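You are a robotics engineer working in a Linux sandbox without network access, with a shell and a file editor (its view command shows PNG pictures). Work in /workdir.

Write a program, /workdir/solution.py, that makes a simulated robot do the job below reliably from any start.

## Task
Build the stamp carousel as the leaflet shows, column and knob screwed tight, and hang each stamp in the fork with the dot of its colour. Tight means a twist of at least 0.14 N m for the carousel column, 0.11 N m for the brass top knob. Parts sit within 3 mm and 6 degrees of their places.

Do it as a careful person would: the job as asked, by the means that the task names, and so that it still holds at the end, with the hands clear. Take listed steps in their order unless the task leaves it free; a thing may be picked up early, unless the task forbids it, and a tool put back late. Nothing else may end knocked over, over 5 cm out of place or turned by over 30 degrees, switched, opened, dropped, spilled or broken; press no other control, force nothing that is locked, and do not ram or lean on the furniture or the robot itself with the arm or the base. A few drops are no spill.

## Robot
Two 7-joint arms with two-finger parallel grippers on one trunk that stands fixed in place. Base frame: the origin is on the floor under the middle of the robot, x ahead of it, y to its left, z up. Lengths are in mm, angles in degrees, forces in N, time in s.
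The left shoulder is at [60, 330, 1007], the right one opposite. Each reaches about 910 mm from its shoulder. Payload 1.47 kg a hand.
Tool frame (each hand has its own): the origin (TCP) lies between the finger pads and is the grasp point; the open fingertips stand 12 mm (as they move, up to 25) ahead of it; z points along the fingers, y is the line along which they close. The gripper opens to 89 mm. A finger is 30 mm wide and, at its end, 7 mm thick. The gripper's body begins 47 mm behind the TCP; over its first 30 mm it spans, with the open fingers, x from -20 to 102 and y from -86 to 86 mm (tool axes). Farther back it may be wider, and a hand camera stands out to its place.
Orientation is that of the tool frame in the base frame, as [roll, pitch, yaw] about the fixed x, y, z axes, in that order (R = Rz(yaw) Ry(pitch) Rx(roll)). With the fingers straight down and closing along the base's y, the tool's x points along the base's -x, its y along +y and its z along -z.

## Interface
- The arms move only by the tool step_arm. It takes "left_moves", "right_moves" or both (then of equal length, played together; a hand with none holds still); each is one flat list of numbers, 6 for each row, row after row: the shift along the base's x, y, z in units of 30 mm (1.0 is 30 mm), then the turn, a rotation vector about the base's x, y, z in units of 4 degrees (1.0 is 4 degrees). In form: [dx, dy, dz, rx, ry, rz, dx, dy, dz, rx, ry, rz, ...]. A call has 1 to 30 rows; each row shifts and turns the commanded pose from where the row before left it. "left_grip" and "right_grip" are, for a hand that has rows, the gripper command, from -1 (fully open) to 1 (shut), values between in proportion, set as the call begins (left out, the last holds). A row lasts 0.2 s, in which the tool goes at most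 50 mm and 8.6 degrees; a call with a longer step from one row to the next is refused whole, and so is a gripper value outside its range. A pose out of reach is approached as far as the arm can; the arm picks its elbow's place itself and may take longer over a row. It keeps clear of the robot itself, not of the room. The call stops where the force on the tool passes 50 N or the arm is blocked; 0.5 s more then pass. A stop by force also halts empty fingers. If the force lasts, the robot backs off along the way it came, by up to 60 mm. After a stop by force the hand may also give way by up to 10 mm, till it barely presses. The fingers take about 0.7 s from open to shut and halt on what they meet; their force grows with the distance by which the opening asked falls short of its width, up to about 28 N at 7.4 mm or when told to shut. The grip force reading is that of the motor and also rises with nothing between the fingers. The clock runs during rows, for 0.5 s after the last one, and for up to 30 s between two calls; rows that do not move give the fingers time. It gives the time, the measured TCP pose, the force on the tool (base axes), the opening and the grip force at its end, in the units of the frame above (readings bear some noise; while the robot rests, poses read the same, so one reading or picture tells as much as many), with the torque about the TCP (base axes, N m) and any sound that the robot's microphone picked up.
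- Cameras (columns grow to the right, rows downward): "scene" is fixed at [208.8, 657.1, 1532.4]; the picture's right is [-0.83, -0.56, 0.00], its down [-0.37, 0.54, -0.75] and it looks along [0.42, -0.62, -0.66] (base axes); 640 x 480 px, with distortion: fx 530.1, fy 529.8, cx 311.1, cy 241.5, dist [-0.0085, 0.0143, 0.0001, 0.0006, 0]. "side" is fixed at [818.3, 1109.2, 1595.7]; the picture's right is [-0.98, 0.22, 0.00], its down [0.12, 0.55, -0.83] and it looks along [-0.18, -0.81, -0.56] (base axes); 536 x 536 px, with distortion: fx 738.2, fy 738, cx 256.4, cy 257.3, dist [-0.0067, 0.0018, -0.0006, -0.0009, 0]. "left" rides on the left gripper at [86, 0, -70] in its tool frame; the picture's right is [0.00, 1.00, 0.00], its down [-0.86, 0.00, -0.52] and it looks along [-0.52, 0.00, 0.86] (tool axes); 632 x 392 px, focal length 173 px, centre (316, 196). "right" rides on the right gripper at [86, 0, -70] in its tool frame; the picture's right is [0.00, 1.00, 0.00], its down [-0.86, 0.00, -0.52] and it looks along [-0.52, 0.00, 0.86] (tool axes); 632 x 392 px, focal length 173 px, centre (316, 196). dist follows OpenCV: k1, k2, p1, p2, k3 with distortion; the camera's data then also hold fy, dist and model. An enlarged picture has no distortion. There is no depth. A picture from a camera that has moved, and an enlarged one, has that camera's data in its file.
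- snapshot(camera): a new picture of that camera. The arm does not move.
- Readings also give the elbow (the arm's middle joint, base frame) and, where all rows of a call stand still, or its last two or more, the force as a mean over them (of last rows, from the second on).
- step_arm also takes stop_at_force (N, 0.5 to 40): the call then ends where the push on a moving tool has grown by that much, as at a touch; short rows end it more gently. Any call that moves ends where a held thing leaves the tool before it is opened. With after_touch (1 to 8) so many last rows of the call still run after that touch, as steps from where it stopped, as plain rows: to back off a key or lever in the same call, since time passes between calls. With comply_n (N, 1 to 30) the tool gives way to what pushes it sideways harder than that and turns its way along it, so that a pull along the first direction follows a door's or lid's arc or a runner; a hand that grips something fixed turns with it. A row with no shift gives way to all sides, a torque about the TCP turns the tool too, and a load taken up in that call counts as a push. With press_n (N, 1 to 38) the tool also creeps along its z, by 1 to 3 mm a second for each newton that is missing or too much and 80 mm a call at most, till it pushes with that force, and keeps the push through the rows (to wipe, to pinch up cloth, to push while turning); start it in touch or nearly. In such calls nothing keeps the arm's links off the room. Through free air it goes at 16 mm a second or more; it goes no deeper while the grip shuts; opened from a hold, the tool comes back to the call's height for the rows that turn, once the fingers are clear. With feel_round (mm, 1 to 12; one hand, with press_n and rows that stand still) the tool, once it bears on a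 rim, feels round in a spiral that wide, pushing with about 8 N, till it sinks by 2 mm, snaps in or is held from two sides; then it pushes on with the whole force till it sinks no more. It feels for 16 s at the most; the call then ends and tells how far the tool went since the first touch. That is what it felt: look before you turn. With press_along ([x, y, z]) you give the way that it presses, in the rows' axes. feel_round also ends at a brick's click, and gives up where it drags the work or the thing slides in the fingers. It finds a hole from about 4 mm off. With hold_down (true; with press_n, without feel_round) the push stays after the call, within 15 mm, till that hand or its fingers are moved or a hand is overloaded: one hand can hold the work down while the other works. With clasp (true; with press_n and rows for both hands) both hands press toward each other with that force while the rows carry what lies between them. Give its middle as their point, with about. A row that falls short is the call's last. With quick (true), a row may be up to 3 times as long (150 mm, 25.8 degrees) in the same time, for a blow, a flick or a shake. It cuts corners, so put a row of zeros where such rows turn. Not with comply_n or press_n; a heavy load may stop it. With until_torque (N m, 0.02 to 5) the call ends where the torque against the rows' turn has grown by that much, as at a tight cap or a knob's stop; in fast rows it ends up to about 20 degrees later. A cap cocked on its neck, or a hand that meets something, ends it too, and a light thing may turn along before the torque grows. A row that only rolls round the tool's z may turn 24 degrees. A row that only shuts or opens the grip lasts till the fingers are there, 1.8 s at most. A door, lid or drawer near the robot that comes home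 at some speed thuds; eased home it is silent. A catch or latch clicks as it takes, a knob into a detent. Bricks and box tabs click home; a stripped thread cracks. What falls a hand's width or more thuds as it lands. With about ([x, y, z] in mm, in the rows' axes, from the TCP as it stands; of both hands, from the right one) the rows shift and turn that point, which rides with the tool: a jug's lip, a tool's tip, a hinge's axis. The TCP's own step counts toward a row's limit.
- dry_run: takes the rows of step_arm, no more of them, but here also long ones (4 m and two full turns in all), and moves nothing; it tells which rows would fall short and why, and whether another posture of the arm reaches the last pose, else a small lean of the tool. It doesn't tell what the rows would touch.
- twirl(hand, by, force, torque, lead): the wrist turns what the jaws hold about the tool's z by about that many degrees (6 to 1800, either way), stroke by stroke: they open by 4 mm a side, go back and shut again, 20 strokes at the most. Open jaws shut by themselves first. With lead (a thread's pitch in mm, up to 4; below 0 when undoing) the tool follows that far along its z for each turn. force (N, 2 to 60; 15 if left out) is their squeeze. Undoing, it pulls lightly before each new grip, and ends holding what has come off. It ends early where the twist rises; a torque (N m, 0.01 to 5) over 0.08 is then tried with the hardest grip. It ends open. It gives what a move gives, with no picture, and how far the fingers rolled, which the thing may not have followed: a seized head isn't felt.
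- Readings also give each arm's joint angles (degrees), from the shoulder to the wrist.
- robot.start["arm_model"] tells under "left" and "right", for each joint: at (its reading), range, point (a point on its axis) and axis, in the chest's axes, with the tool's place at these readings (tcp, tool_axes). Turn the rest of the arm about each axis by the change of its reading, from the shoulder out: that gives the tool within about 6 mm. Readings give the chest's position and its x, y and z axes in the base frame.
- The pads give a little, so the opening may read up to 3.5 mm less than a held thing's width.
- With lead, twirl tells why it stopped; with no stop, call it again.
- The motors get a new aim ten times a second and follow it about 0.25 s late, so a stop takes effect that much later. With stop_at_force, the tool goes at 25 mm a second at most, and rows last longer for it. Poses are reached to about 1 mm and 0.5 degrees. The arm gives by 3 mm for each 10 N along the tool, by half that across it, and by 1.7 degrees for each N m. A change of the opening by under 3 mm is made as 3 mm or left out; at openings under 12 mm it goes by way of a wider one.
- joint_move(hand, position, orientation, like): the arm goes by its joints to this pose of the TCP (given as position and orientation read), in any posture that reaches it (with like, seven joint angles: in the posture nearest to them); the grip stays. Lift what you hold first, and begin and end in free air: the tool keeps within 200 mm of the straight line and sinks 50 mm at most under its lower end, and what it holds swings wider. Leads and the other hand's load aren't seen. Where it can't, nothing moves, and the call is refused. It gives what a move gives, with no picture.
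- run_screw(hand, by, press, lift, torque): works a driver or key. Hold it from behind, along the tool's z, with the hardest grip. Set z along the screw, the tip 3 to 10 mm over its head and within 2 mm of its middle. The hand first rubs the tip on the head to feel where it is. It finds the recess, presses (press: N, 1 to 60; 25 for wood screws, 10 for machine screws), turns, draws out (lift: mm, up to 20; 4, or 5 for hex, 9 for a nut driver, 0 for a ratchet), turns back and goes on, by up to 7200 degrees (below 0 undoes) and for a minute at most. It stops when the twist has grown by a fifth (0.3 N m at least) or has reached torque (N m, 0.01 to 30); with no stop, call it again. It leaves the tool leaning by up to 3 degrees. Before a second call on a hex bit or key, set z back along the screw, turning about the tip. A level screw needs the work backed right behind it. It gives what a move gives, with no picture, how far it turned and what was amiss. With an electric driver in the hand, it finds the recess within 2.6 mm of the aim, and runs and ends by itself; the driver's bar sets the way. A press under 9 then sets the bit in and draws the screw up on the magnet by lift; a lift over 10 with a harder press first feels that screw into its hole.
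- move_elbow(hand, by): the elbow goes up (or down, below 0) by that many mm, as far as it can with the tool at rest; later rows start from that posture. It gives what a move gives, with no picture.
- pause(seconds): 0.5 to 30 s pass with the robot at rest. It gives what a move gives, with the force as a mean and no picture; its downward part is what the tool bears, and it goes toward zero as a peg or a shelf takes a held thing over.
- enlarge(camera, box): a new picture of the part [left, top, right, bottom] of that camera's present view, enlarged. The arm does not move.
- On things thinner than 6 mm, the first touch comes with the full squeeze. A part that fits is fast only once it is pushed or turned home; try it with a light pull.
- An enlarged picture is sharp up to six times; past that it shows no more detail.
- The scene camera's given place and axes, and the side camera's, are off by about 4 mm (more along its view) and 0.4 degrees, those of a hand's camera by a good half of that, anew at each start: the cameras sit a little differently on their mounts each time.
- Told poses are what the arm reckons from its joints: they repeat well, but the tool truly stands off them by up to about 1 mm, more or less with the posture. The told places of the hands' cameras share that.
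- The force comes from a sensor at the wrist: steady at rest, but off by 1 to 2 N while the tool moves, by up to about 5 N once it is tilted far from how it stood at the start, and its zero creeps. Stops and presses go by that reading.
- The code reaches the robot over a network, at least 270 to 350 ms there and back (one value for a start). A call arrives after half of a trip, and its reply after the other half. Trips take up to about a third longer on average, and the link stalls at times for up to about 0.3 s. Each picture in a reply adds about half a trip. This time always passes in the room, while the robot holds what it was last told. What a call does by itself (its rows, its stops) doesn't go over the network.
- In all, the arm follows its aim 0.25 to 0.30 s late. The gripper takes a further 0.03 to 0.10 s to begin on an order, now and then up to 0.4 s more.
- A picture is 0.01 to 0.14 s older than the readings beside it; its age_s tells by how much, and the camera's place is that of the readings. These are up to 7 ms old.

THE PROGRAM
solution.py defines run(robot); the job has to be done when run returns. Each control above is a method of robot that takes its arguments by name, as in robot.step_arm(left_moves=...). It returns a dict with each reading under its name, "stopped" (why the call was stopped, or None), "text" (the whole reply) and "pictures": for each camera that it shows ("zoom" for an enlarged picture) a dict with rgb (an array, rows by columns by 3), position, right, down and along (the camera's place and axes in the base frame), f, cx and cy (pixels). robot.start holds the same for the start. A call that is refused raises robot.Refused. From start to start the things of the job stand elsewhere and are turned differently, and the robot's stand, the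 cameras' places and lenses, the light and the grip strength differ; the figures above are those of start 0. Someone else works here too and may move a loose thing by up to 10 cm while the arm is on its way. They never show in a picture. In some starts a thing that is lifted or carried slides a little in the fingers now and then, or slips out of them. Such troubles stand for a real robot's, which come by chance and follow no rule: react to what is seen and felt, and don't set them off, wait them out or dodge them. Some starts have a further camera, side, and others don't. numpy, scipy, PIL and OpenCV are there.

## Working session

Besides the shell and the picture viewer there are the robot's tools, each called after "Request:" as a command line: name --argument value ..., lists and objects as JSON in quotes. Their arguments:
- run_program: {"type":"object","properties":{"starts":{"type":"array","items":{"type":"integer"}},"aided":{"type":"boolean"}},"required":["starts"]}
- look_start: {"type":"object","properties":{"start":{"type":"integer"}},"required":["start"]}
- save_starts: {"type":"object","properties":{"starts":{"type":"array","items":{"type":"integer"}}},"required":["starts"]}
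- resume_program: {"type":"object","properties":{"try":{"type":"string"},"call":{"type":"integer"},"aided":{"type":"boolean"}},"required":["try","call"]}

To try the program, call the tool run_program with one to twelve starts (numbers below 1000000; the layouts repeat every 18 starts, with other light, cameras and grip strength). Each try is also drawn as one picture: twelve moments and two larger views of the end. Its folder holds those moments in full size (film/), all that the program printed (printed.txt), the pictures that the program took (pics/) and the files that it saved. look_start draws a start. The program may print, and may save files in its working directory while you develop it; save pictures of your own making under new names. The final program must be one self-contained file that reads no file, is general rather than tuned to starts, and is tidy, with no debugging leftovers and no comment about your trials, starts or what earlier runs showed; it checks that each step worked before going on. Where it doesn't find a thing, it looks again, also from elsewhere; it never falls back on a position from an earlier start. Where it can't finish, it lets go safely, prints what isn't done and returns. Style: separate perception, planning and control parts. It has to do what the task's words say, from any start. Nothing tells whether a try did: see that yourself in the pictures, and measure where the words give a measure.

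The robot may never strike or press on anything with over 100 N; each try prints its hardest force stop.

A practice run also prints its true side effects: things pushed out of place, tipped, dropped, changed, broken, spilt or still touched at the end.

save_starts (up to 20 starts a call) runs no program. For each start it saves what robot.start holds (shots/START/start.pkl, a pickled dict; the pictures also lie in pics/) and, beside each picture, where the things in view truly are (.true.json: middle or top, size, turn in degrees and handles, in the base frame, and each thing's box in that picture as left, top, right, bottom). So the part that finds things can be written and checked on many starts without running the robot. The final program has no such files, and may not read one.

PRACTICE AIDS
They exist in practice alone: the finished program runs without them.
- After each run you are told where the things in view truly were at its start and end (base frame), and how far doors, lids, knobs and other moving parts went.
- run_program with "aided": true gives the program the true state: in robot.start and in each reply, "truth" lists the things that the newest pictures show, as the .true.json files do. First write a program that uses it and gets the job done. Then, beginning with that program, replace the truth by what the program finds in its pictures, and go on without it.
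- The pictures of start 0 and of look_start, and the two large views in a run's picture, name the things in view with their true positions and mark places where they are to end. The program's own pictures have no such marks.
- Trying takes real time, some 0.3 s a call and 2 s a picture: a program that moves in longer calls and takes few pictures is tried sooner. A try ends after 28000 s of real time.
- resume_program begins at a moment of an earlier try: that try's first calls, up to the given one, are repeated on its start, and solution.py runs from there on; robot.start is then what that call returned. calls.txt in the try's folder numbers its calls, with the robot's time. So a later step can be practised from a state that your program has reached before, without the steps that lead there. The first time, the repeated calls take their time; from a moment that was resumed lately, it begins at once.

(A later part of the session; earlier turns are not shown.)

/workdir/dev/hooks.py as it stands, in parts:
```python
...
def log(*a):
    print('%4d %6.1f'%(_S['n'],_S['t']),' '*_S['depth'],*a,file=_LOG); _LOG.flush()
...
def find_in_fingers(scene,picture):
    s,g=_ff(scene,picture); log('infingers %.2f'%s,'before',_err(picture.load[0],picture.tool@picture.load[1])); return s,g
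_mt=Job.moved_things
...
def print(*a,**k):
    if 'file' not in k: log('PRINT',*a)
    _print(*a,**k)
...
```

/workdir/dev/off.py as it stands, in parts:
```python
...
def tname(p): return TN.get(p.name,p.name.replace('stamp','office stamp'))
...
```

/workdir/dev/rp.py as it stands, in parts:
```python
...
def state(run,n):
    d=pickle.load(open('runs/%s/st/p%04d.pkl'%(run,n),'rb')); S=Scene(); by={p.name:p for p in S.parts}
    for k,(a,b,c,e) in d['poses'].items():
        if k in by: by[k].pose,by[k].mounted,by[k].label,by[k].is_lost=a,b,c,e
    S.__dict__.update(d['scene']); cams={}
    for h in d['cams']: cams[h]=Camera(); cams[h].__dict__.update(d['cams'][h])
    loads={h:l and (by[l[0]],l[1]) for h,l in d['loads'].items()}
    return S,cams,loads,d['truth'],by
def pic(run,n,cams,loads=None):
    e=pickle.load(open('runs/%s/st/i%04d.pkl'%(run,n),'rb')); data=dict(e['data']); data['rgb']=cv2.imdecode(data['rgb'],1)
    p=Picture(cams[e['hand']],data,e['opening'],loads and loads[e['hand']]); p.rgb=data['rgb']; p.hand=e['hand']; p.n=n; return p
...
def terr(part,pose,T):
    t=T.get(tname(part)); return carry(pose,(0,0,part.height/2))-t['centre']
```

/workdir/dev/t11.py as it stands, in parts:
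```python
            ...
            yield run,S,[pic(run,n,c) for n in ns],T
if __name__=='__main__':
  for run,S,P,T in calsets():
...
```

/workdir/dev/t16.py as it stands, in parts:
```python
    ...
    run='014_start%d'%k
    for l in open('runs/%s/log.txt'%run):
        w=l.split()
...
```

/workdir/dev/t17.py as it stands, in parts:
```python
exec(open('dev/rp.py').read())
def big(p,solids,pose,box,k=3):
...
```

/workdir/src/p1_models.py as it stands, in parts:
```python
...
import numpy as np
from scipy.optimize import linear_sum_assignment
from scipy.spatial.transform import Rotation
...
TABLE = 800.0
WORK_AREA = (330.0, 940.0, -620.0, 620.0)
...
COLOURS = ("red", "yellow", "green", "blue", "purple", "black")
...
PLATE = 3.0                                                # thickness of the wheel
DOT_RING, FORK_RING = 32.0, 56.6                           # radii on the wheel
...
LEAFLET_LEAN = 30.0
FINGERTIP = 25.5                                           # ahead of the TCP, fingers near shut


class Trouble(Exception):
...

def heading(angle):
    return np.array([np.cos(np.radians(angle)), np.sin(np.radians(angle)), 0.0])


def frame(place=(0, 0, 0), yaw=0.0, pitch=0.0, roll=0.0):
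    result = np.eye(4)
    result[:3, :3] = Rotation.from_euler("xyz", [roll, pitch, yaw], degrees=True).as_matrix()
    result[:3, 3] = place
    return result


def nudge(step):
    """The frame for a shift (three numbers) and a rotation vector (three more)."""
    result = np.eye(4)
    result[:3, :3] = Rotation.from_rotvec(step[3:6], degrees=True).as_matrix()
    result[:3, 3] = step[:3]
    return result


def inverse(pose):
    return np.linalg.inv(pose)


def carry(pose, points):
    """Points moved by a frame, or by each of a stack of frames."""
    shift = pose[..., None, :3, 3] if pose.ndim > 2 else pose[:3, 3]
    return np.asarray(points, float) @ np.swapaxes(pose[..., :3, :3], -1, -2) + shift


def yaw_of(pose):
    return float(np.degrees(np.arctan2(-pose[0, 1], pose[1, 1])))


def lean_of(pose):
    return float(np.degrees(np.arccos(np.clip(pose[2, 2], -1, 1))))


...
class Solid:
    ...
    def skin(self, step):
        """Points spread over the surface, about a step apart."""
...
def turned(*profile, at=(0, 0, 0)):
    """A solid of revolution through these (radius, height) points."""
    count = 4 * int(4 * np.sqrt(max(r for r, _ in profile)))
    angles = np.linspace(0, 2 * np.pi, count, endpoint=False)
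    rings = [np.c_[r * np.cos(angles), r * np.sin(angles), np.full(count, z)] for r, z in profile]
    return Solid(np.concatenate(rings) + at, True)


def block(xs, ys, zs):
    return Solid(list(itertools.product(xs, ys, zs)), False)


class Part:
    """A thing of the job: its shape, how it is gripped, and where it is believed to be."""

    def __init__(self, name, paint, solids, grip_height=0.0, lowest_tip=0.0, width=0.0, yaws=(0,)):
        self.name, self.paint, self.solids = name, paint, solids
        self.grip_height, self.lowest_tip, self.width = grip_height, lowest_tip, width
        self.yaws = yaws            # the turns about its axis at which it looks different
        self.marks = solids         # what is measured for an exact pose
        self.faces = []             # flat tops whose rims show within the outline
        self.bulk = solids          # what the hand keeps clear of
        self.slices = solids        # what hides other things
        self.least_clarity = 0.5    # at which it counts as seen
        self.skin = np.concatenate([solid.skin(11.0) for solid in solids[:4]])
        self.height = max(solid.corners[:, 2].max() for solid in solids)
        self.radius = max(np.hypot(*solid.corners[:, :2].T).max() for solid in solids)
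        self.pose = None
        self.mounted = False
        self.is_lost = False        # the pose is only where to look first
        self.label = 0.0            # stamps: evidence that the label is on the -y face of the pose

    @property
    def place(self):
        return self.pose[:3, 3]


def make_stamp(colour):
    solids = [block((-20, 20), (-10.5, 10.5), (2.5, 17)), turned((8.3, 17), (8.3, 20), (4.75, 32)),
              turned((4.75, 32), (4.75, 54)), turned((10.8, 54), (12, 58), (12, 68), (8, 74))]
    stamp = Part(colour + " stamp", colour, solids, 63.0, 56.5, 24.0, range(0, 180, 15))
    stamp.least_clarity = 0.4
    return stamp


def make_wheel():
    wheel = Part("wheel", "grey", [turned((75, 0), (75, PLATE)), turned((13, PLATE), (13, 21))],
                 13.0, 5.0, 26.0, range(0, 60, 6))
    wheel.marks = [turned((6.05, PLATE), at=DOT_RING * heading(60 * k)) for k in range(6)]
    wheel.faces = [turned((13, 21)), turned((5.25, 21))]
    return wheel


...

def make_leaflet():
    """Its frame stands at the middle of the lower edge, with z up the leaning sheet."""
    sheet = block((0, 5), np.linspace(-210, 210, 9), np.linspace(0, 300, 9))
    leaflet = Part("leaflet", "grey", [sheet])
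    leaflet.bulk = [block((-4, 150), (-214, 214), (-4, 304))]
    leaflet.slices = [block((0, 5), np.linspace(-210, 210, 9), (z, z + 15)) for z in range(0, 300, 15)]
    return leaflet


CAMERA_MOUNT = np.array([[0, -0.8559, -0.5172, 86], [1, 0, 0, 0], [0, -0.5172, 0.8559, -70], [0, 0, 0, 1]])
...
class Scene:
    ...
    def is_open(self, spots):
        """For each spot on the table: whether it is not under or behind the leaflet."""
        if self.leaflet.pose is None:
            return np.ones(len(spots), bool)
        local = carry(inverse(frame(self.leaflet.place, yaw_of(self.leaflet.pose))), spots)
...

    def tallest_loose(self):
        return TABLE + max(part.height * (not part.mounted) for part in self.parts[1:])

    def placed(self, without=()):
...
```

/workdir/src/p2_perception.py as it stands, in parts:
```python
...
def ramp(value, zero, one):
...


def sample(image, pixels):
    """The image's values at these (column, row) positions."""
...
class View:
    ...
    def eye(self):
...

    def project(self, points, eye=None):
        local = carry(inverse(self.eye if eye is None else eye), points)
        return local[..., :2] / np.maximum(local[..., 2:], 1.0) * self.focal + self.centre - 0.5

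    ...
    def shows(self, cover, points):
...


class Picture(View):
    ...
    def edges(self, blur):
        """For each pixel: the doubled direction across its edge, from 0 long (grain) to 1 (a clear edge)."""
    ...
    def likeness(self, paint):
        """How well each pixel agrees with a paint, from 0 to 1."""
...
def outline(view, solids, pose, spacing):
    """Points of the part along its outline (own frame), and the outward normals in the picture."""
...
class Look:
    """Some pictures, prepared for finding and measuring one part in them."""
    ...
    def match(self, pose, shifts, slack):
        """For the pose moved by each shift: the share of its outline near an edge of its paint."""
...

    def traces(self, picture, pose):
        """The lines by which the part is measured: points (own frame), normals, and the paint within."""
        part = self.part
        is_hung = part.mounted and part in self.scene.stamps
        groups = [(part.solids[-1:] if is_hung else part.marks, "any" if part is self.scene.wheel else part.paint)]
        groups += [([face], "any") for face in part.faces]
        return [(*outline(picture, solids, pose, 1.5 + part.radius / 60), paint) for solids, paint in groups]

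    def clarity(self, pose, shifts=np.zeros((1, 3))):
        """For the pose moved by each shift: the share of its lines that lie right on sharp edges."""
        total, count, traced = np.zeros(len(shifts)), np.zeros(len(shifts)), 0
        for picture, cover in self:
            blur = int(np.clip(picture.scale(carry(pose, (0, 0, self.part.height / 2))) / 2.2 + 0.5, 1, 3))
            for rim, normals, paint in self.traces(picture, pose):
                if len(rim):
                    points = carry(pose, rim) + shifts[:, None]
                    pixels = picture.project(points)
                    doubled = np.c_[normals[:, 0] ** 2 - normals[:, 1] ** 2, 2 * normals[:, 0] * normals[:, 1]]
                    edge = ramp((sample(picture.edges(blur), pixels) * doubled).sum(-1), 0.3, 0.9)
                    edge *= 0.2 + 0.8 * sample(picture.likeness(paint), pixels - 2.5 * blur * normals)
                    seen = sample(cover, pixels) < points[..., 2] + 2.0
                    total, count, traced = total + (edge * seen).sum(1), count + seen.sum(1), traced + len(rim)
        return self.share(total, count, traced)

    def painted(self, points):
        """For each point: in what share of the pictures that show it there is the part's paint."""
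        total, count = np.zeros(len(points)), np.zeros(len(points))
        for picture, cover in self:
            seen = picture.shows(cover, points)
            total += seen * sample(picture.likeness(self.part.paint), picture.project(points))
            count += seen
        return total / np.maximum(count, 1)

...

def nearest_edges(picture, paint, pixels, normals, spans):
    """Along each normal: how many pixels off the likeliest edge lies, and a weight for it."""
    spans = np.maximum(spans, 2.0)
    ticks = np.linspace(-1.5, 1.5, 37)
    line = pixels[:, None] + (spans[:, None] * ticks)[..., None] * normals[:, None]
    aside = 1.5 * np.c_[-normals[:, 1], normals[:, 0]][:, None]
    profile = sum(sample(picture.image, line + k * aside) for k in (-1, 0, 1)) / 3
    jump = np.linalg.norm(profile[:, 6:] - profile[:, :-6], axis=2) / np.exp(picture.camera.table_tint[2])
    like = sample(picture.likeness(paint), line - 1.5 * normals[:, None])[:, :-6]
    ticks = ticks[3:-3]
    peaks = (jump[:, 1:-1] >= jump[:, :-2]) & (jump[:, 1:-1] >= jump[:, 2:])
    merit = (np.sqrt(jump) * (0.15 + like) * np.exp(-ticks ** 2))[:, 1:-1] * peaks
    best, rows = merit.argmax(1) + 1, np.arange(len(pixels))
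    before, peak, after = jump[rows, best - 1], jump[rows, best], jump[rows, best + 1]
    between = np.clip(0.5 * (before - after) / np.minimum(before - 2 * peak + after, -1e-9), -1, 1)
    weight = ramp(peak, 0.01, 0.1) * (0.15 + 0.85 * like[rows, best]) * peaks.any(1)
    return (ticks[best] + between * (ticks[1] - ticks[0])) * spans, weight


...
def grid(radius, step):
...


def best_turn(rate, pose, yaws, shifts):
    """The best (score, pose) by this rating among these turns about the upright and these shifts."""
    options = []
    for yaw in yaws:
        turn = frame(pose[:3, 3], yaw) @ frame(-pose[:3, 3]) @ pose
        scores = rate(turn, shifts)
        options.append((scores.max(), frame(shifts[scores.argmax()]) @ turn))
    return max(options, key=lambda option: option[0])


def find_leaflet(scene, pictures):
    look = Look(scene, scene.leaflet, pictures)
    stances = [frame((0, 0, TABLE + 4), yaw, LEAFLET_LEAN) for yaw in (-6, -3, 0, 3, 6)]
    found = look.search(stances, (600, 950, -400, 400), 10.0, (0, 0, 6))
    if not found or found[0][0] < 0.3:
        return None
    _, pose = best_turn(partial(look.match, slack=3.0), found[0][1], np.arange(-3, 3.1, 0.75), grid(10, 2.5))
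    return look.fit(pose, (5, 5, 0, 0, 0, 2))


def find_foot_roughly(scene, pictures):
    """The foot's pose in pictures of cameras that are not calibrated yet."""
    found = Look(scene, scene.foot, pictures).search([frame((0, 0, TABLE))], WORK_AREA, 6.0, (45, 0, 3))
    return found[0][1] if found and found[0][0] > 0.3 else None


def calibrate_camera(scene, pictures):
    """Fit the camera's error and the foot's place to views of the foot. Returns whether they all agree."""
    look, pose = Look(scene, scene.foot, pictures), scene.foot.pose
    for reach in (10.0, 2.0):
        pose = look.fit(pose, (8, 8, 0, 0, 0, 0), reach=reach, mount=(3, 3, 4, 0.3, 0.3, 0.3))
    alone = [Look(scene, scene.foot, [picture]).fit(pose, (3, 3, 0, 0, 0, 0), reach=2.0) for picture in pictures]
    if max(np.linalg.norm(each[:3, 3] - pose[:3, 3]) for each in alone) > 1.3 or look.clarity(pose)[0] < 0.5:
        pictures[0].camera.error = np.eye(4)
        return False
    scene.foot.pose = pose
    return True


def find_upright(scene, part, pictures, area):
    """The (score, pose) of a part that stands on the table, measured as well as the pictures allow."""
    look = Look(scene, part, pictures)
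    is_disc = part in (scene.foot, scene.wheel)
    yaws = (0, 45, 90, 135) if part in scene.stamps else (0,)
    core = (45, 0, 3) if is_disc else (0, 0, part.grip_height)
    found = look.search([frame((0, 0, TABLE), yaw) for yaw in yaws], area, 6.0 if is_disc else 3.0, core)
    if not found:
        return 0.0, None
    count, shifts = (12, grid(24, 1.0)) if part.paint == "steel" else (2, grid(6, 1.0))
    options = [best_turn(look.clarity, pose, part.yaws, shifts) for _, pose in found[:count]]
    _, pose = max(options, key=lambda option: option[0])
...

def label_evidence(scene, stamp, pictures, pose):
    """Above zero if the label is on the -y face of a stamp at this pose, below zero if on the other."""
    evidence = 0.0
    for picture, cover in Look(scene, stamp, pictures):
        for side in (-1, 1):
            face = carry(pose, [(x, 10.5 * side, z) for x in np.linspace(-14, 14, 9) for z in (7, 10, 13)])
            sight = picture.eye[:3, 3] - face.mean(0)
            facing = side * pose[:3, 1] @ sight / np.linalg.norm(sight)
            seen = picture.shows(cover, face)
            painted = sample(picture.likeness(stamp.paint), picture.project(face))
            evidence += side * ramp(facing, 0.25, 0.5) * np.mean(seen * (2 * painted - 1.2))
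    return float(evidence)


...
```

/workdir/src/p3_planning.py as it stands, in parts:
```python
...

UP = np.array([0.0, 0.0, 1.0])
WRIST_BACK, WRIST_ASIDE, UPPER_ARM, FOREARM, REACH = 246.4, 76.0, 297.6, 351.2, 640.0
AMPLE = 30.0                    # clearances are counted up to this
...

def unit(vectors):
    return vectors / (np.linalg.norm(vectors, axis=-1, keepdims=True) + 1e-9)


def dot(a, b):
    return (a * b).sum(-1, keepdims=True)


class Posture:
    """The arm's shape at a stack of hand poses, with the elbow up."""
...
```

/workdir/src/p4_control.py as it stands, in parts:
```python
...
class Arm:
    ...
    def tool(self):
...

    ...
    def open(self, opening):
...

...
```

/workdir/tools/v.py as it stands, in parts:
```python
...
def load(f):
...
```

```bash
cd /workdir && rm -rf src_v2 && cp -r src src_v2 && python3 - <<'EOF'
import re
def edit(f,pairs):
    s=open(f).read()
    for a,b in pairs:
        assert s.count(a)==1,(f,s.count(a),a[:70])
        s=s.replace(a,b)
    open(f,'w').write(s)
def between(f,a,b,new):
    s=open(f).read(); i=s.index(a); j=s.index(b,i) if b else len(s)
    open(f,'w').write(s[:i]+new+s[j:])
f='src/p1_models.py'
edit(f,[("from scipy.optimize import linear_sum_assignment","from scipy.optimize import least_squares, linear_sum_assignment"),
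("FINGERTIP = 25.5                                           # ahead of the TCP, fingers near shut\n",
 "FINGERTIP = 25.5                                           # ahead of the TCP, fingers near shut\nUP = np.array([0.0, 0.0, 1.0])\n")])
between(f,"class Part:","def make_leaflet",'''class Part:
    """A thing of the job: its shape, how it is gripped, and where it is believed to be."""

    def __init__(self, name, paint, solids, grip_height=0.0, lowest_tip=0.0, width=0.0, yaws=(0,)):
        self.name, self.paint, self.solids = name, paint, solids
        self.grip_height, self.lowest_tip, self.width = grip_height, lowest_tip, width
        self.corners = np.concatenate([solid.corners for solid in solids])
        self.skin = np.concatenate([solid.skin(11.0) for solid in solids])
        self.height, self.radius = self.corners[:, 2].max(), np.hypot(*self.corners[:, :2].T).max()
        self.yaws = yaws            # the turns about its axis at which it looks different
        self.marks = solids         # what is measured for an exact pose
        self.faces = []             # flat tops whose rims show within the outline
        self.cores = [solids[0].middle, grip_height * UP]       # points at which its paint shows
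        self.bulk = solids          # what the hand keeps clear of
        self.slices = solids        # what hides other things
        self.falls = []             # the ways it can lie on the table
        self.balance = grip_height  # where along its axis it is taken when it lies
        self.least_clarity = 0.5    # at which it counts as seen
        self.pose = None
        self.mounted = False
        self.is_lost = False        # the pose is only where to look first
        self.label = 0.0            # stamps: evidence that the label is on the -y face of the pose

    @property
    def place(self):
        return self.pose[:3, 3]

    @property
    def is_fallen(self):
        return lean_of(self.pose) > 30

    def lying(self, tilt, turn=0.0):
        """The part turned about its axis, tipped over toward x, and laid on the level z = 0."""
        pose = frame(pitch=tilt) @ frame(-self.balance * UP, turn)
        return frame(-carry(pose, self.corners)[:, 2].min() * UP) @ pose

    def mismatch(self, pose):
        """How far the part is from this pose, at whichever end that is more."""
        ends = [(0, 0, 0), (0, 0, self.height), (40 * (len(self.yaws) > 1), 0, 0)]
        return np.linalg.norm(carry(pose, ends) - carry(self.pose, ends), axis=1).max()


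def make_stamp(colour):
    solids = [block((-19.8, 19.8), (-10.3, 10.3), (3, 17)), turned((8.3, 17), (8.3, 20), (4.75, 32)),
              turned((4.75, 32), (4.75, 54)), turned((10.9, 54), (12, 65.7), (7.7, 74))]
    stamp = Part(colour + " stamp", colour, solids, 65.7, 56.5, 24.0, range(0, 180, 15))
    stamp.faces, stamp.least_clarity = [turned((7.7, 74))], 0.4
    stamp.falls = [stamp.lying(88.4, 90), stamp.lying(99.1)]
    return stamp


def make_wheel():
    wheel = Part("wheel", "any", [turned((75, 0), (75, PLATE)), turned((13, PLATE), (13, 21))],
                 13.0, 5.0, 26.0, range(0, 60, 6))
    wheel.marks = [turned((6.05, PLATE), at=DOT_RING * heading(60 * k)) for k in range(6)]
    wheel.faces = [turned((13, 21)), turned((5.25, 21))]
    return wheel


def make_foot():
    solids = [turned((63.65, 0), (63.65, 9), (61.7, 11), (13, 19)), turned((13, 19), (13, 24)),
              turned((4, 24), (4, 38))]
    foot = Part("foot", "black", solids, 22.0, 19.0, 26.0)
    foot.marks, foot.cores = solids[:1], [(45, 0, 3), (-45, 0, 3)]
    return foot


def make_column():
    solids = [turned((11, 0), (11, 106)), turned((5, 106), (5, 128)), turned((3, 128), (3, 139))]
    column = Part("column", "steel", solids, 93.0, 80.0, 22.0)
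    column.faces, column.least_clarity, column.balance = [turned((11, 106))], 0.55, 66.0
    column.falls = [column.lying(90)]
    return column


def make_knob():
    solids = [turned((8, 0), (8, 15)), turned((14, 15), (14, 25), (12.3, 26.6))]
    knob = Part("knob", "brass", solids, 20.0, 5.0, 28.0)
    knob.falls = [knob.lying(90), knob.lying(68.2), knob.lying(180)]
    return knob


''')
edit(f,[("    leaflet.bulk = [block","    leaflet.cores = [(0, 0, 6)]\n    leaflet.bulk = [block"),
('''    def tallest_loose(self):
        return TABLE + max(part.height * (not part.mounted) for part in self.parts[1:])
''','''    def tallest_loose(self, load):
        loose = [part for part in self.parts[1:] if not part.mounted and not (load and part is load[0])]
        return TABLE + max(part.height for part in loose)
''')])

f='src/p2_perception.py'
between(f,"    def traces(self","    def clarity",'''    def traces(self, picture, pose):
        """The lines by which the part is measured: points (own frame), normals, and the paint within."""
        part = self.part
        is_hung = part.mounted and part in self.scene.stamps
        groups = [(part.solids[-1:] if is_hung else part.marks, part.paint)]
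        if carry(inverse(pose), picture.eye[:3, 3])[2] > part.height:
            groups += [([face], part.paint if part in self.scene.stamps else "any") for face in part.faces]
        return [(*outline(picture, solids, pose, 1.5 + part.radius / 60), paint) for solids, paint in groups]

''')
between(f,"    def painted(self","def nearest_edges",'''    def painted(self, points, paints):
        """For each paint and point: in what share of the pictures that show the point it has that paint."""
        total, count = np.zeros((len(paints), *points.shape[:-1])), np.zeros(points.shape[:-1])
        for picture, cover in self:
            pixels = picture.project(points)
            seen = sample(cover, pixels) < points[..., 2] + 2.0
            total += [seen * sample(picture.likeness(paint), pixels) for paint in paints]
            count += seen
        return total / np.maximum(count, 1)

    def colouring(self, pose, shifts):
        """For the pose moved by each shift: how much of the part's paint, or the wheel's dots, is there."""
        if self.part is self.scene.wheel:
            ring = [DOT_RING * heading(angle) + PLATE * UP for angle in range(0, 360, 12)]
            return self.painted(carry(pose, ring) + shifts[:, None], COLOURS[:-1]).max(2).mean(0)
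        return self.painted(carry(pose, self.part.cores) + shifts[:, None], [self.part.paint])[0].max(1)

    def search(self, stances, area, step):
        """Likely (score, pose) pairs, the best first, for the part in these stances anywhere in the area."""
        found, cell = [], 90.0
        offsets = np.arange(-cell / 2, cell / 2, step)
        shifts = np.stack(np.meshgrid(offsets, offsets, 0.0), -1).reshape(-1, 3)
        for x in np.arange(area[0], area[1], cell) + cell / 2:
            for y in np.arange(area[2], area[3], cell) + cell / 2:
                within = shifts[(shifts[:, 0] + x <= area[1]) & (shifts[:, 1] + y <= area[3])]
                within = within[self.scene.is_open(within + (x, y, TABLE))]
                for stance in stances if len(within) else ():
                    pose = frame((x, y, 0)) @ stance
                    scores = self.colouring(pose, within)
                    likely, scores = within[scores > 0.4], scores[scores > 0.4]
                    if len(likely):
                        if self.part is not self.scene.wheel:
                            scores = self.match(pose, likely, max(2.0, 0.75 * step))
                        found.append((scores.max(), frame(likely[scores.argmax()]) @ pose))
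        return sorted(found, key=lambda option: -option[0])

    def best_turn(self, pose, yaws, shifts, rate=None):
        """The best (score, pose) among these turns about the upright and these shifts."""
        middle, options = carry(pose, self.part.height / 2 * UP), []
        for yaw in yaws:
            turn = frame(middle, yaw) @ frame(-middle) @ pose
            scores = (rate or self.clarity)(turn, shifts)
            options.append((scores.max(), frame(shifts[scores.argmax()]) @ turn))
        return max(options, key=lambda option: option[0])

    def fit(self, pose, doubt, basis=None, reach=2.0):
        """Pull the lines onto the edges. Doubt: how far each of the six motions of the basis may go."""
        basis = frame(pose[:3, 3]) if basis is None else basis
        free, motion = np.flatnonzero(doubt), np.zeros(6)

        def moved(by):
            return basis @ nudge(by) @ inverse(basis) @ pose

        def across(picture, rim, normals, by):
            return (picture.project(carry(moved(by), rim)) * normals).sum(1)

        for span in np.geomspace(reach, 0.8, 6):
            slopes, misses, weights = [np.zeros((0, len(free)))], [[]], [[]]
            for picture, cover in self:
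                for rim, normals, paint in self.traces(picture, moved(motion)):
                    seen = picture.shows(cover, carry(moved(motion), rim))
                    if seen.sum() < 5:
                        continue
                    rim, normals = rim[seen], normals[seen]
                    points = carry(moved(motion), rim)
                    scale = picture.scale(points)
                    miss, weight = nearest_edges(picture, paint, picture.project(points), normals, span * scale)
                    now = across(picture, rim, normals, motion)
                    slope = [across(picture, rim, normals, motion + 0.01 * np.eye(6)[k]) - now for k in free]
                    slopes.append(np.array(slope).T / 0.01 / scale[:, None])
                    misses.append(miss / scale)
                    weights.append(weight)
            slope, miss, weight = np.concatenate(slopes), np.concatenate(misses), np.concatenate(weights)
            change, prior = np.zeros(len(free)), 1 / np.array(doubt, float)[free] ** 2
            for _ in range(6):
                trust = weight / (1 + ((miss - slope @ change) / (span / 4)) ** 2) / 0.5 ** 2
                change = np.linalg.solve(slope.T @ (slope * trust[:, None]) + np.diag(prior),
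                                         slope.T @ (trust * miss) - prior * motion[free])
            motion[free] += change
        return moved(motion)


''')
between(f,"def best_turn(rate","def label_evidence",'''def find_leaflet(scene, pictures):
    look = Look(scene, scene.leaflet, pictures)
    stances = [frame((0, 0, TABLE + 4), yaw, LEAFLET_LEAN) for yaw in (-6, -3, 0, 3, 6)]
    found = look.search(stances, (600, 950, -400, 400), 10.0)
    if not found or found[0][0] < 0.3:
        return None
    _, pose = look.best_turn(found[0][1], np.arange(-3, 3.1, 0.75), grid(12.5, 2.5), partial(look.match, slack=3.0))
    return look.fit(pose, (5, 5, 0, 0, 0, 2), reach=4.0)


def find_foot_roughly(scene, pictures):
    """The foot's pose in pictures of cameras that are not calibrated yet."""
    found = Look(scene, scene.foot, pictures).search([frame(TABLE * UP)], WORK_AREA, 6.0)
    return found[0][1] if found and found[0][0] > 0.3 else None


def calibrate_camera(scene, pictures):
    """Fit the camera's error and the foot's place to views of the foot. Returns whether they agree."""
    camera, looks = pictures[0].camera, [Look(scene, scene.foot, [picture]) for picture in pictures]
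    guess = np.r_[np.zeros(6), scene.foot.place[:2]]

    def misses(guess, spots, depth_weight):
        eyes = [picture.tool @ CAMERA_MOUNT @ nudge(guess[:6]) for picture in pictures]
        miss = np.array([carry(inverse(eye), (*guess[6:], TABLE)) for eye in eyes]) - spots
        return miss - (1 - depth_weight) * unit(spots) * dot(miss, unit(spots))

    def strain(guess, *measured):
        return np.r_[misses(guess, *measured).ravel() / 0.2, guess[:6] / (3, 3, 4, 0.3, 0.3, 0.3)]

    # How far off the foot is shows in its size, but only once its rim is followed all round.
    for radius, depth_weight in ((12, 0.0), (4, 0.0), (0, 0.3), (0, 0.3)):
        poses = [look.best_turn(frame((*guess[6:], TABLE)), (0,), grid(radius, 1.0))[1] for look in looks]
        poses = [look.fit(pose, (3, 3, 10 * depth_weight, 0, 0, 0)) for look, pose in zip(looks, poses)]
        clarity = min(look.clarity(pose)[0] for look, pose in zip(looks, poses))
        spots = np.array([carry(inverse(picture.eye), pose[:3, 3]) for picture, pose in zip(pictures, poses)])
        guess = least_squares(strain, guess, args=(spots, depth_weight), loss="soft_l1", f_scale=3).x
        camera.error = nudge(guess[:6])
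    if clarity < 0.4 or np.linalg.norm(misses(guess, spots, depth_weight), axis=1).max() > 3:
        camera.error = np.eye(4)
        return False
    scene.foot.pose = frame((*guess[6:], TABLE))
    return True


def find_resting(scene, part, pictures, area, stance):
    """The (score, pose) of a part that rests on the table in this stance, turned any way."""
    look = Look(scene, part, pictures)
    if 30 < lean_of(stance) < 150:
        rough_yaws, fine_yaws = range(0, 360, 15), range(-12, 13, 3)
    else:
        rough_yaws, fine_yaws = range(0, 180, 45) if part in scene.stamps else (0,), part.yaws
    step = 3.0 if part.radius < 50 and len(rough_yaws) < 10 else 4.5
    found = look.search([frame(TABLE * UP, yaw) @ stance for yaw in rough_yaws], area, step)
    if not found:
        return 0.0, None
    count, shifts = (12, grid(24 if len(fine_yaws) == 1 else 10, 1.0)) if part is scene.column else (2, grid(6, 1.0))
    options = [look.best_turn(pose, fine_yaws, shifts) for _, pose in found[:count]]
    pose = look.fit(max(options, key=lambda option: option[0])[1], (3, 3, 0, 0, 0, 8 * (len(fine_yaws) > 1)))
    return look.clarity(pose)[0], pose


def find_near(scene, part, pictures, pose, radius, yaws=(0,)):
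    """The (score, pose) of a part that may have shifted or turned a little on its level."""
    look = Look(scene, part, pictures)
    pose = look.fit(look.best_turn(pose, yaws, grid(radius, 1.0))[1], (3, 3, 0, 0, 0, 3 * (len(yaws) > 1)))
    return look.clarity(pose)[0], pose


def height_over_seat(scene, part, pictures):
    """The (score, height) of a part on the carousel's axis, seen from two sides."""
    heights = np.arange(-2, 12, 0.5)
    look, seat = Look(scene, part, pictures), scene.seat(part)
    scores = [look.clarity(seat, grid(2.5, 0.5) + height * UP).max() for height in heights]
    return max(scores), heights[np.argmax(scores)]


def has_gone(scene, part, picture):
    """Whether the part's place is in plain view and shows nothing of it."""
    look = Look(scene, part, [picture])
    if picture.shows(look.covers[0], carry(part.pose, part.skin)).mean() < 0.8 or picture.scale(part.place) < 0.6:
        return False
    has_paint = part is not scene.column and look.colouring(part.pose, grid(3, 3)).max() > 0.3
    return not has_paint and look.clarity(part.pose, grid(4, 1)).max() < 0.3


def find_in_fingers(scene, picture):
    """The (score, grasp) of the held part. It mostly has only spun or sunk; more takes clear evidence."""
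    part, grasp = picture.load
    look, before = Look(scene, part, [picture]), picture.tool @ grasp
    grip = carry(before, part.grip_height * UP)
    upright, pivot = frame(grip, yaw_of(picture.tool)), picture.tool @ frame(carry(grasp, part.grip_height * UP))
    can_spin = len(part.yaws) > 1 and lean_of(before) < 30

    def rate(pose, shifts):
        change = np.linalg.norm(carry(pose, part.corners[::5]) + shifts[:, None] - carry(before, part.corners[::5]), axis=2)
        return look.clarity(pose, shifts) - 0.05 * ramp(change.max(1), 1.5, 4) - 0.003 * change.max(1)

    def shifts_of(xs, ys, zs):
        return np.stack(np.meshgrid(xs, ys, zs), -1).reshape(-1, 3) @ upright[:3, :3].T

    spins = range(-18, 19, 2) if can_spin else (0,)
    score, pose = look.best_turn(before, spins, shifts_of(0, (-0.5, 0, 0.5), np.arange(-22, 2, 0.5)), rate)
    swings = [pivot @ frame(pitch=swing) @ inverse(pivot) @ pose for swing in np.arange(-20, 21, 2)]
    shifts = shifts_of(np.arange(-6, 7), (-1, 0, 1), np.arange(-8, 9))
    swung_score, swung = max((look.best_turn(each, (0,), shifts, rate) for each in swings), key=lambda option: option[0])
    if swung_score > max(1.4 * score, 0.4):
        pose = look.fit(swung, (0.7, 0.3, 0.7, 0.3, 1.0, 3.0 * can_spin), pivot)
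        return look.clarity(pose)[0], inverse(picture.tool) @ pose
    pose = look.fit(pose, (0, 0.5, 1.0, 0.5, 0.5, 2.0 * can_spin), upright)
    sunk, spun = (carry(pose, part.grip_height * UP) - grip) * UP, yaw_of(pose @ inverse(before)) * can_spin
    return look.clarity(pose)[0], inverse(picture.tool) @ frame(grip + sunk, spun) @ frame(-grip) @ before


''')
edit(f,[("face = carry(pose, [(x, 10.5 * side","face = carry(pose, [(x, 10.3 * side"),
('''    def project(self, points, eye=None):
        local = carry(inverse(self.eye if eye is None else eye), points)''','''    def project(self, points):
        local = carry(inverse(self.eye), points)''')])
edit('src/p3_planning.py',[("UP = np.array([0.0, 0.0, 1.0])\n",""),('''def unit(vectors):
    return vectors / (np.linalg.norm(vectors, axis=-1, keepdims=True) + 1e-9)


def dot(a, b):
    return (a * b).sum(-1, keepdims=True)


''',"")])
edit('src/p1_models.py',[("def heading(angle):",'''def unit(vectors):
    return vectors / (np.linalg.norm(vectors, axis=-1, keepdims=True) + 1e-9)


def dot(a, b):
    return (a * b).sum(-1, keepdims=True)


def heading(angle):''')])
open('tools/ed.py','w').write('''def edit(f,pairs):
    s=open(f).read()
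    for a,b in pairs:
        assert s.count(a)==1,(f,s.count(a),a[:70])
        s=s.replace(a,b)
    open(f,'w').write(s)
def between(f,a,b,new):
    s=open(f).read(); i=s.index(a); j=s.index(b,i) if b else len(s)
    open(f,'w').write(s[:i]+new+s[j:])
P1,P2,P3,P4,P5=['/workdir/src/'+n+'.py' for n in('p1_models','p2_perception','p3_planning','p4_control','p5_job')]
''')
EOF
cat > dev/t15.py <<'EOF'
exec(open('dev/rp.py').read())
def loads_(runs):
    for run in runs:
        for l in open('runs/%s/log.txt'%run):
            if 'infingers' in l:
                n=int(l.split()[0]); S,c,ld,T,by=state(run,n); p=pic(run,n,c,ld); yield run,n,S,p,T
if __name__=='__main__':
  for run,n,S,p,T in loads_(sys.argv[1:]):
    part,g=p.load; t=time.time(); s,g1=find_in_fingers(S,p); t_=T[tname(part)]
    y=lambda g: ((yaw_of(p.tool@g)-t_['yaw']-30*(part is S.wheel)+30)%60-30)*(len(part.yaws)>1)
    print(run[4:].replace('start','s'),n,part.name[:6],'%.2f'%s,terr(part,p.tool@g,T).round(1),'%.0f'%y(g),'->',terr(part,p.tool@g1,T).round(1),'%.0f'%y(g1),'lean %.0f/%.0f/%d'%(lean_of(p.tool@g),lean_of(p.tool@g1),t_['tilt']))
EOF
time python3 dev/t15.py 014_start{0,1,2,3,5,6,7,8,9,10,11}
```

```text
s0 66 column 0.58 [ 3.3 -0.6  0.3] -0 -> [ 3.3 -0.6 -0.5] -0 lean 0/0/0
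s0 96 wheel 0.80 [ 1.7 -1.   0.3] 9 -> [ 1.7 -1.  -0.5] 0 lean 0/0/1
s0 120 knob 0.76 [2.  0.1 0.2] 0 -> [ 2.   0.1 -0. ] 0 lean 0/0/0
s1 66 column 0.57 [-0.3  0.1  0.7] -0 -> [-0.3  0.1 -0.6] -0 lean 0/0/0
s1 101 knob 0.61 [-0.8  0.2  0.1] 0 -> [-0.8  0.2 -0.7] 0 lean 0/0/1
s1 120 wheel 0.83 [-0.4  1.1  0.1] 8 -> [-0.4  1.1 -0.5] -0 lean 0/0/0
s2 61 column 0.49 [-1.   0.3 -0.3] -0 -> [-1.   0.3 -2.8] -0 lean 1/1/0
s2 92 column 0.49 [-0.4  1.   0.5] -0 -> [-0.4  1.   0.2] -0 lean 1/1/0
s2 158 column 0.35 [-1.9 -0.3  1.4] -0 -> [-1.9 -0.3  1.4] -0 lean 0/0/3
s2 177 column 0.53 [-0.5  0.8  0.5] -0 -> [-0.5  0.8  0.2] -0 lean 0/0/0
s2 306 wheel 0.79 [-0.8  0.5  0. ] -8 -> [-0.8  0.5 -0. ] 0 lean 0/0/0
s2 326 knob 0.67 [-0.5  0.4 -0.5] -0 -> [-0.5  0.4 -1.1] -0 lean 1/1/0
s2 349 knob 0.73 [-0.2  0.1  0.4] 0 -> [-0.2  0.1  0.2] 0 lean 0/0/0
s2 379 red st 0.58 [-0.8  0.7  0. ] -1 -> [-0.8  0.7 -0.3] -0 lean 0/0/1
s2 428 yellow 0.46 [-0.4  0.3  0.1] 1 -> [-0.4  0.3 -0.1] 0 lean 1/1/0
s2 449 green  0.43 [ 0.1  0.2 -0.4] -0 -> [ 0.1  0.2 -0.3] -2 lean 0/0/0
s2 473 blue s 0.84 [-0.5 -0.1 -0. ] 0 -> [-0.5 -0.1 -0.3] 0 lean 0/0/0
s2 497 purple 0.75 [-0.2  0.4 -0.8] -1 -> [-0.2  0.4 -0.2] -1 lean 0/0/1
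s2 518 black  0.54 [-0.9  0.1 -0.4] -0 -> [-0.9  0.1  0.2] -1 lean 1/1/1
s3 66 column 0.52 [ 0.2 -0.   3. ] -0 -> [ 0.2 -0.  -0.6] -0 lean 0/0/0
s3 132 column 0.54 [-0.6  0.4  0.8] -0 -> [-0.6  0.4  0. ] -0 lean 1/1/3
s3 154 column 0.52 [ 0.7 -1.   0.2] -0 -> [ 0.7 -1.  -0.5] -0 lean 0/0/0
s3 220 column 0.58 [-0.6  0.   1.7] -0 -> [-0.6  0.   1. ] -0 lean 0/0/3
s3 242 column 0.51 [ 0.2 -0.4  0.5] 0 -> [ 0.2 -0.4 -0.4] 0 lean 1/1/0
s3 308 column 0.56 [-1.1  0.5  1.4] -0 -> [-1.1  0.5  0.9] -0 lean 1/1/3
s3 327 column 0.53 [-0.2 -0.5  0.5] -0 -> [-0.2 -0.5 -0.3] -0 lean 0/0/0
s3 393 column 0.52 [-2.4  0.3 -0.1] -0 -> [-2.4  0.3 -0.3] -0 lean 0/0/3
s3 415 column 0.52 [-0.2 -0.7 -0.4] 0 -> [-0.2 -0.7 -1.1] 0 lean 1/1/0
s5 65 column 0.58 [ 0.1 -1.2  0.5] 0 -> [ 0.1 -1.2 -0.3] 0 lean 1/1/0
s5 131 column 0.66 [-1.4  0.1  0.8] 0 -> [-1.4  0.1 -0.1] 0 lean 0/0/3
s5 150 column 0.55 [ 0.4 -1.   0.5] 0 -> [ 0.4 -1.   0.2] 0 lean 1/1/0
s5 216 column 0.65 [-1.6  0.6  0.7] 0 -> [-1.6  0.6 -0.4] 0 lean 1/1/3
s5 238 column 0.55 [-0.5 -0.7  0.5] 0 -> [-0.5 -0.7 -0.7] 0 lean 1/1/0
s5 304 column 0.57 [-2.5  1.1 -0.5] 0 -> [-2.5  1.1 -1.5] 0 lean 1/1/3
s6 62 column 0.69 [0.6 0.2 0.3] -0 -> [ 0.6  0.2 -0.7] -0 lean 1/1/0
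s6 84 column 0.52 [ 0.9 -0.2 -0.5] 0 -> [ 0.9 -0.2 -1.3] 0 lean 0/0/0
s6 110 knob 0.61 [ 0.3 -0.3  0.2] -0 -> [ 0.3 -0.3 -0.2] -0 lean 1/1/0
s6 129 wheel 0.75 [ 1.2  0.1 -0.7] -8 -> [ 1.2  0.1 -0.6] -0 lean 1/1/0
s6 151 knob 0.76 [0.8 0.4 0.3] -0 -> [ 0.8  0.4 -0.2] -0 lean 1/1/0
s6 181 red st 0.65 [ 0.3 -0.2 -0.1] -1 -> [ 0.3 -0.2 -1. ] -1 lean 0/0/0
s6 187 red st 0.52 [ -3.8   3.7 -10.1] 1 -> [-3.8  3.7 -7.9] 1 lean 1/1/2
s6 193 red st 0.58 [ -3.4   4.6 -10.2] 6 -> [-3.4  4.6 -9.6] 8 lean 1/1/2
s6 199 red st 0.59 [ -3.3   4.  -10. ] 6 -> [-3.3  4.  -9.4] 5 lean 1/1/2
s6 205 red st 0.52 [ -4.    4.3 -10.1] 6 -> [-4.   4.4 -8.2] 1 lean 1/1/2
s7 67 column 0.56 [ 1.3 -0.7  0.7] 0 -> [ 1.3 -0.7 -0.1] 0 lean 1/1/0
s7 133 column 0.68 [-2.   0.5 -2.5] 0 -> [-2.   0.5 -4.1] 0 lean 1/1/0
s7 155 column 0.55 [ 0.6 -0.3  1. ] 0 -> [ 0.6 -0.3 -0.1] 0 lean 1/1/0
s7 221 column 0.42 [-0.5  0.5  0.5] 0 -> [-0.5  0.5 -1.2] 0 lean 1/1/1
s7 243 column 0.57 [ 1.  -0.3  1.9] -0 -> [ 1.  -0.3 -0.4] -0 lean 0/0/0
s7 333 wheel 0.80 [ 0.9  0.2 -0.2] -0 -> [ 0.9  0.2 -0.5] -0 lean 1/1/0
s8 66 column 0.49 [ 1.8  0.  -0. ] -0 -> [ 1.8  0.  -0.9] -0 lean 1/1/0
s8 108 blue s 0.63 [ 2.3 -0.6 -0.7] -0 -> [ 2.3 -0.6 -0.9] 0 lean 0/0/1
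s8 127 wheel 0.78 [ 0.8 -0.3 -0.4] -8 -> [ 0.8 -0.3 -0.5] -0 lean 1/1/0
s8 149 knob 0.51 [-0.2  0.1 -0.1] -0 -> [-0.2  0.1 -0.4] -0 lean 1/1/1
s8 179 red st 0.64 [ 1.4 -0.5 -0.4] -0 -> [ 1.4 -0.5 -1. ] -0 lean 0/0/1
s8 185 red st 0.63 [-3.3  2.6 -9.2] 1 -> [-0.4  0.5 -3.6] 2 lean 0/6/7
s8 191 red st 0.60 [-5.1  2.4 -8.6] 3 -> [-5.1  2.5 -8.6] 1 lean 1/1/4
s8 197 red st 0.56 [-4.   4.4 -8.9] 0 -> [-4.   4.4 -8.9] 0 lean 1/1/4
s8 203 red st 0.58 [-4.2  4.9 -9.4] 1 -> [-4.2  4.9 -9.4] -1 lean 1/1/4
s9 66 column 0.54 [ 0.  -0.4 -0.1] -0 -> [ 0.  -0.4 -1.6] -0 lean 0/0/0
s9 93 blue s 0.70 [0.3 0.2 0.4] 1 -> [ 0.3  0.2 -1. ] 0 lean 0/0/0
s9 112 wheel 0.80 [-1.3 -0.   0.6] -8 -> [-1.3 -0.  -0.8] 0 lean 1/1/0
s9 138 knob 0.53 [-0.2 -0.7 -0.8] 0 -> [-0.2 -0.7 -0.9] 0 lean 0/0/0
s9 177 red st 0.55 [-0.7  0.1  0.1] 8 -> [-0.7  0.1 -1.4] 0 lean 1/1/0
s9 198 yellow 0.53 [ 1.  -0.1 -0.7] 0 -> [ 1.  -0.1 -1.6] 0 lean 1/1/1
s9 293 green  0.59 [-0.9  0.6  0.3] 0 -> [-0.9  0.6 -0.8] -0 lean 1/1/0
s9 314 blue s 0.70 [-1.1  1.1 -0.7] -1 -> [-1.1  1.1 -1.8] -1 lean 1/1/1
s9 337 purple 0.71 [-0.9  1.5 -0.1] 0 -> [-0.9  1.5 -0.9] 1 lean 0/0/1
s9 360 black  0.84 [-0.3  0.4 -0.7] -0 -> [-0.3  0.4 -1.7] -0 lean 1/1/1
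s10 66 column 0.53 [-0.3 -0.   0.5] 0 -> [-0.3 -0.  -0.5] 0 lean 0/0/0
s10 132 column 0.65 [-0.8  2.3  0.5] 0 -> [-0.8  2.3 -2.1] 0 lean 1/1/2
s10 154 column 0.51 [ 0.1 -0.4 -0.2] 0 -> [ 0.1 -0.4 -1.1] 0 lean 1/1/1
s10 220 column 0.56 [-1.4  1.5 -0.6] 0 -> [-1.4  1.5 -2. ] 0 lean 0/0/2
s10 242 column 0.50 [ 0.4 -0.2  1.6] -0 -> [ 0.4 -0.2 -0.8] -0 lean 1/1/0
s10 308 column 0.56 [-2.8  1.8 -2.4] -0 -> [-2.8  1.8 -3.1] -0 lean 0/0/2
s10 330 column 0.57 [-0.5  0.5 -0.1] -0 -> [-0.5  0.5 -1.3] -0 lean 1/1/1
s10 360 wheel 0.82 [-0.9 -0.3  4.2] -3 -> [-0.9 -0.3 -0.3] -0 lean 1/1/0
s10 394 knob 0.51 [-0.2 -0.4  0.6] 0 -> [-0.2 -0.4  0.6] 0 lean 0/0/0
s10 425 red st 0.73 [ 0.8  0.4 -0.1] -0 -> [ 0.8  0.4 -1.3] 0 lean 0/0/1
s10 446 yellow 0.60 [-1.   0.1 -0.2] 10 -> [-1.   0.1 -4.1] 0 lean 1/1/1
s10 477 green  0.52 [ 0.7 -0.2 -0.6] 1 -> [ 0.7 -0.2 -1.7] 0 lean 0/0/0
s10 498 blue s 0.65 [ 1.   1.7 -0. ] -0 -> [ 1.   1.7 -0.7] -1 lean 1/1/1
s10 520 purple 0.59 [-0.9  2.2 -0.5] 3 -> [-0.9  2.2 -1.6] 1 lean 0/0/1
s10 542 black  0.66 [1.6 0.6 1.8] 4 -> [ 1.6  0.6 -0.8] 0 lean 0/0/0
s11 63 column 0.52 [-0.3  0.1  2.1] -0 -> [-0.3  0.1 -1.8] -0 lean 0/0/0
s11 69 column 0.30 [-0.6 -0.  -1.9] -0 -> [-0.6 -0.  -3.4] -0 lean 0/0/0
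s11 77 column 0.47 [-8.3  0.6 -7.8] -0 -> [-8.3  0.6 -7.4] -0 lean 0/0/14
real	0m22.944s
user	0m22.861s
sys	0m0.447s
```

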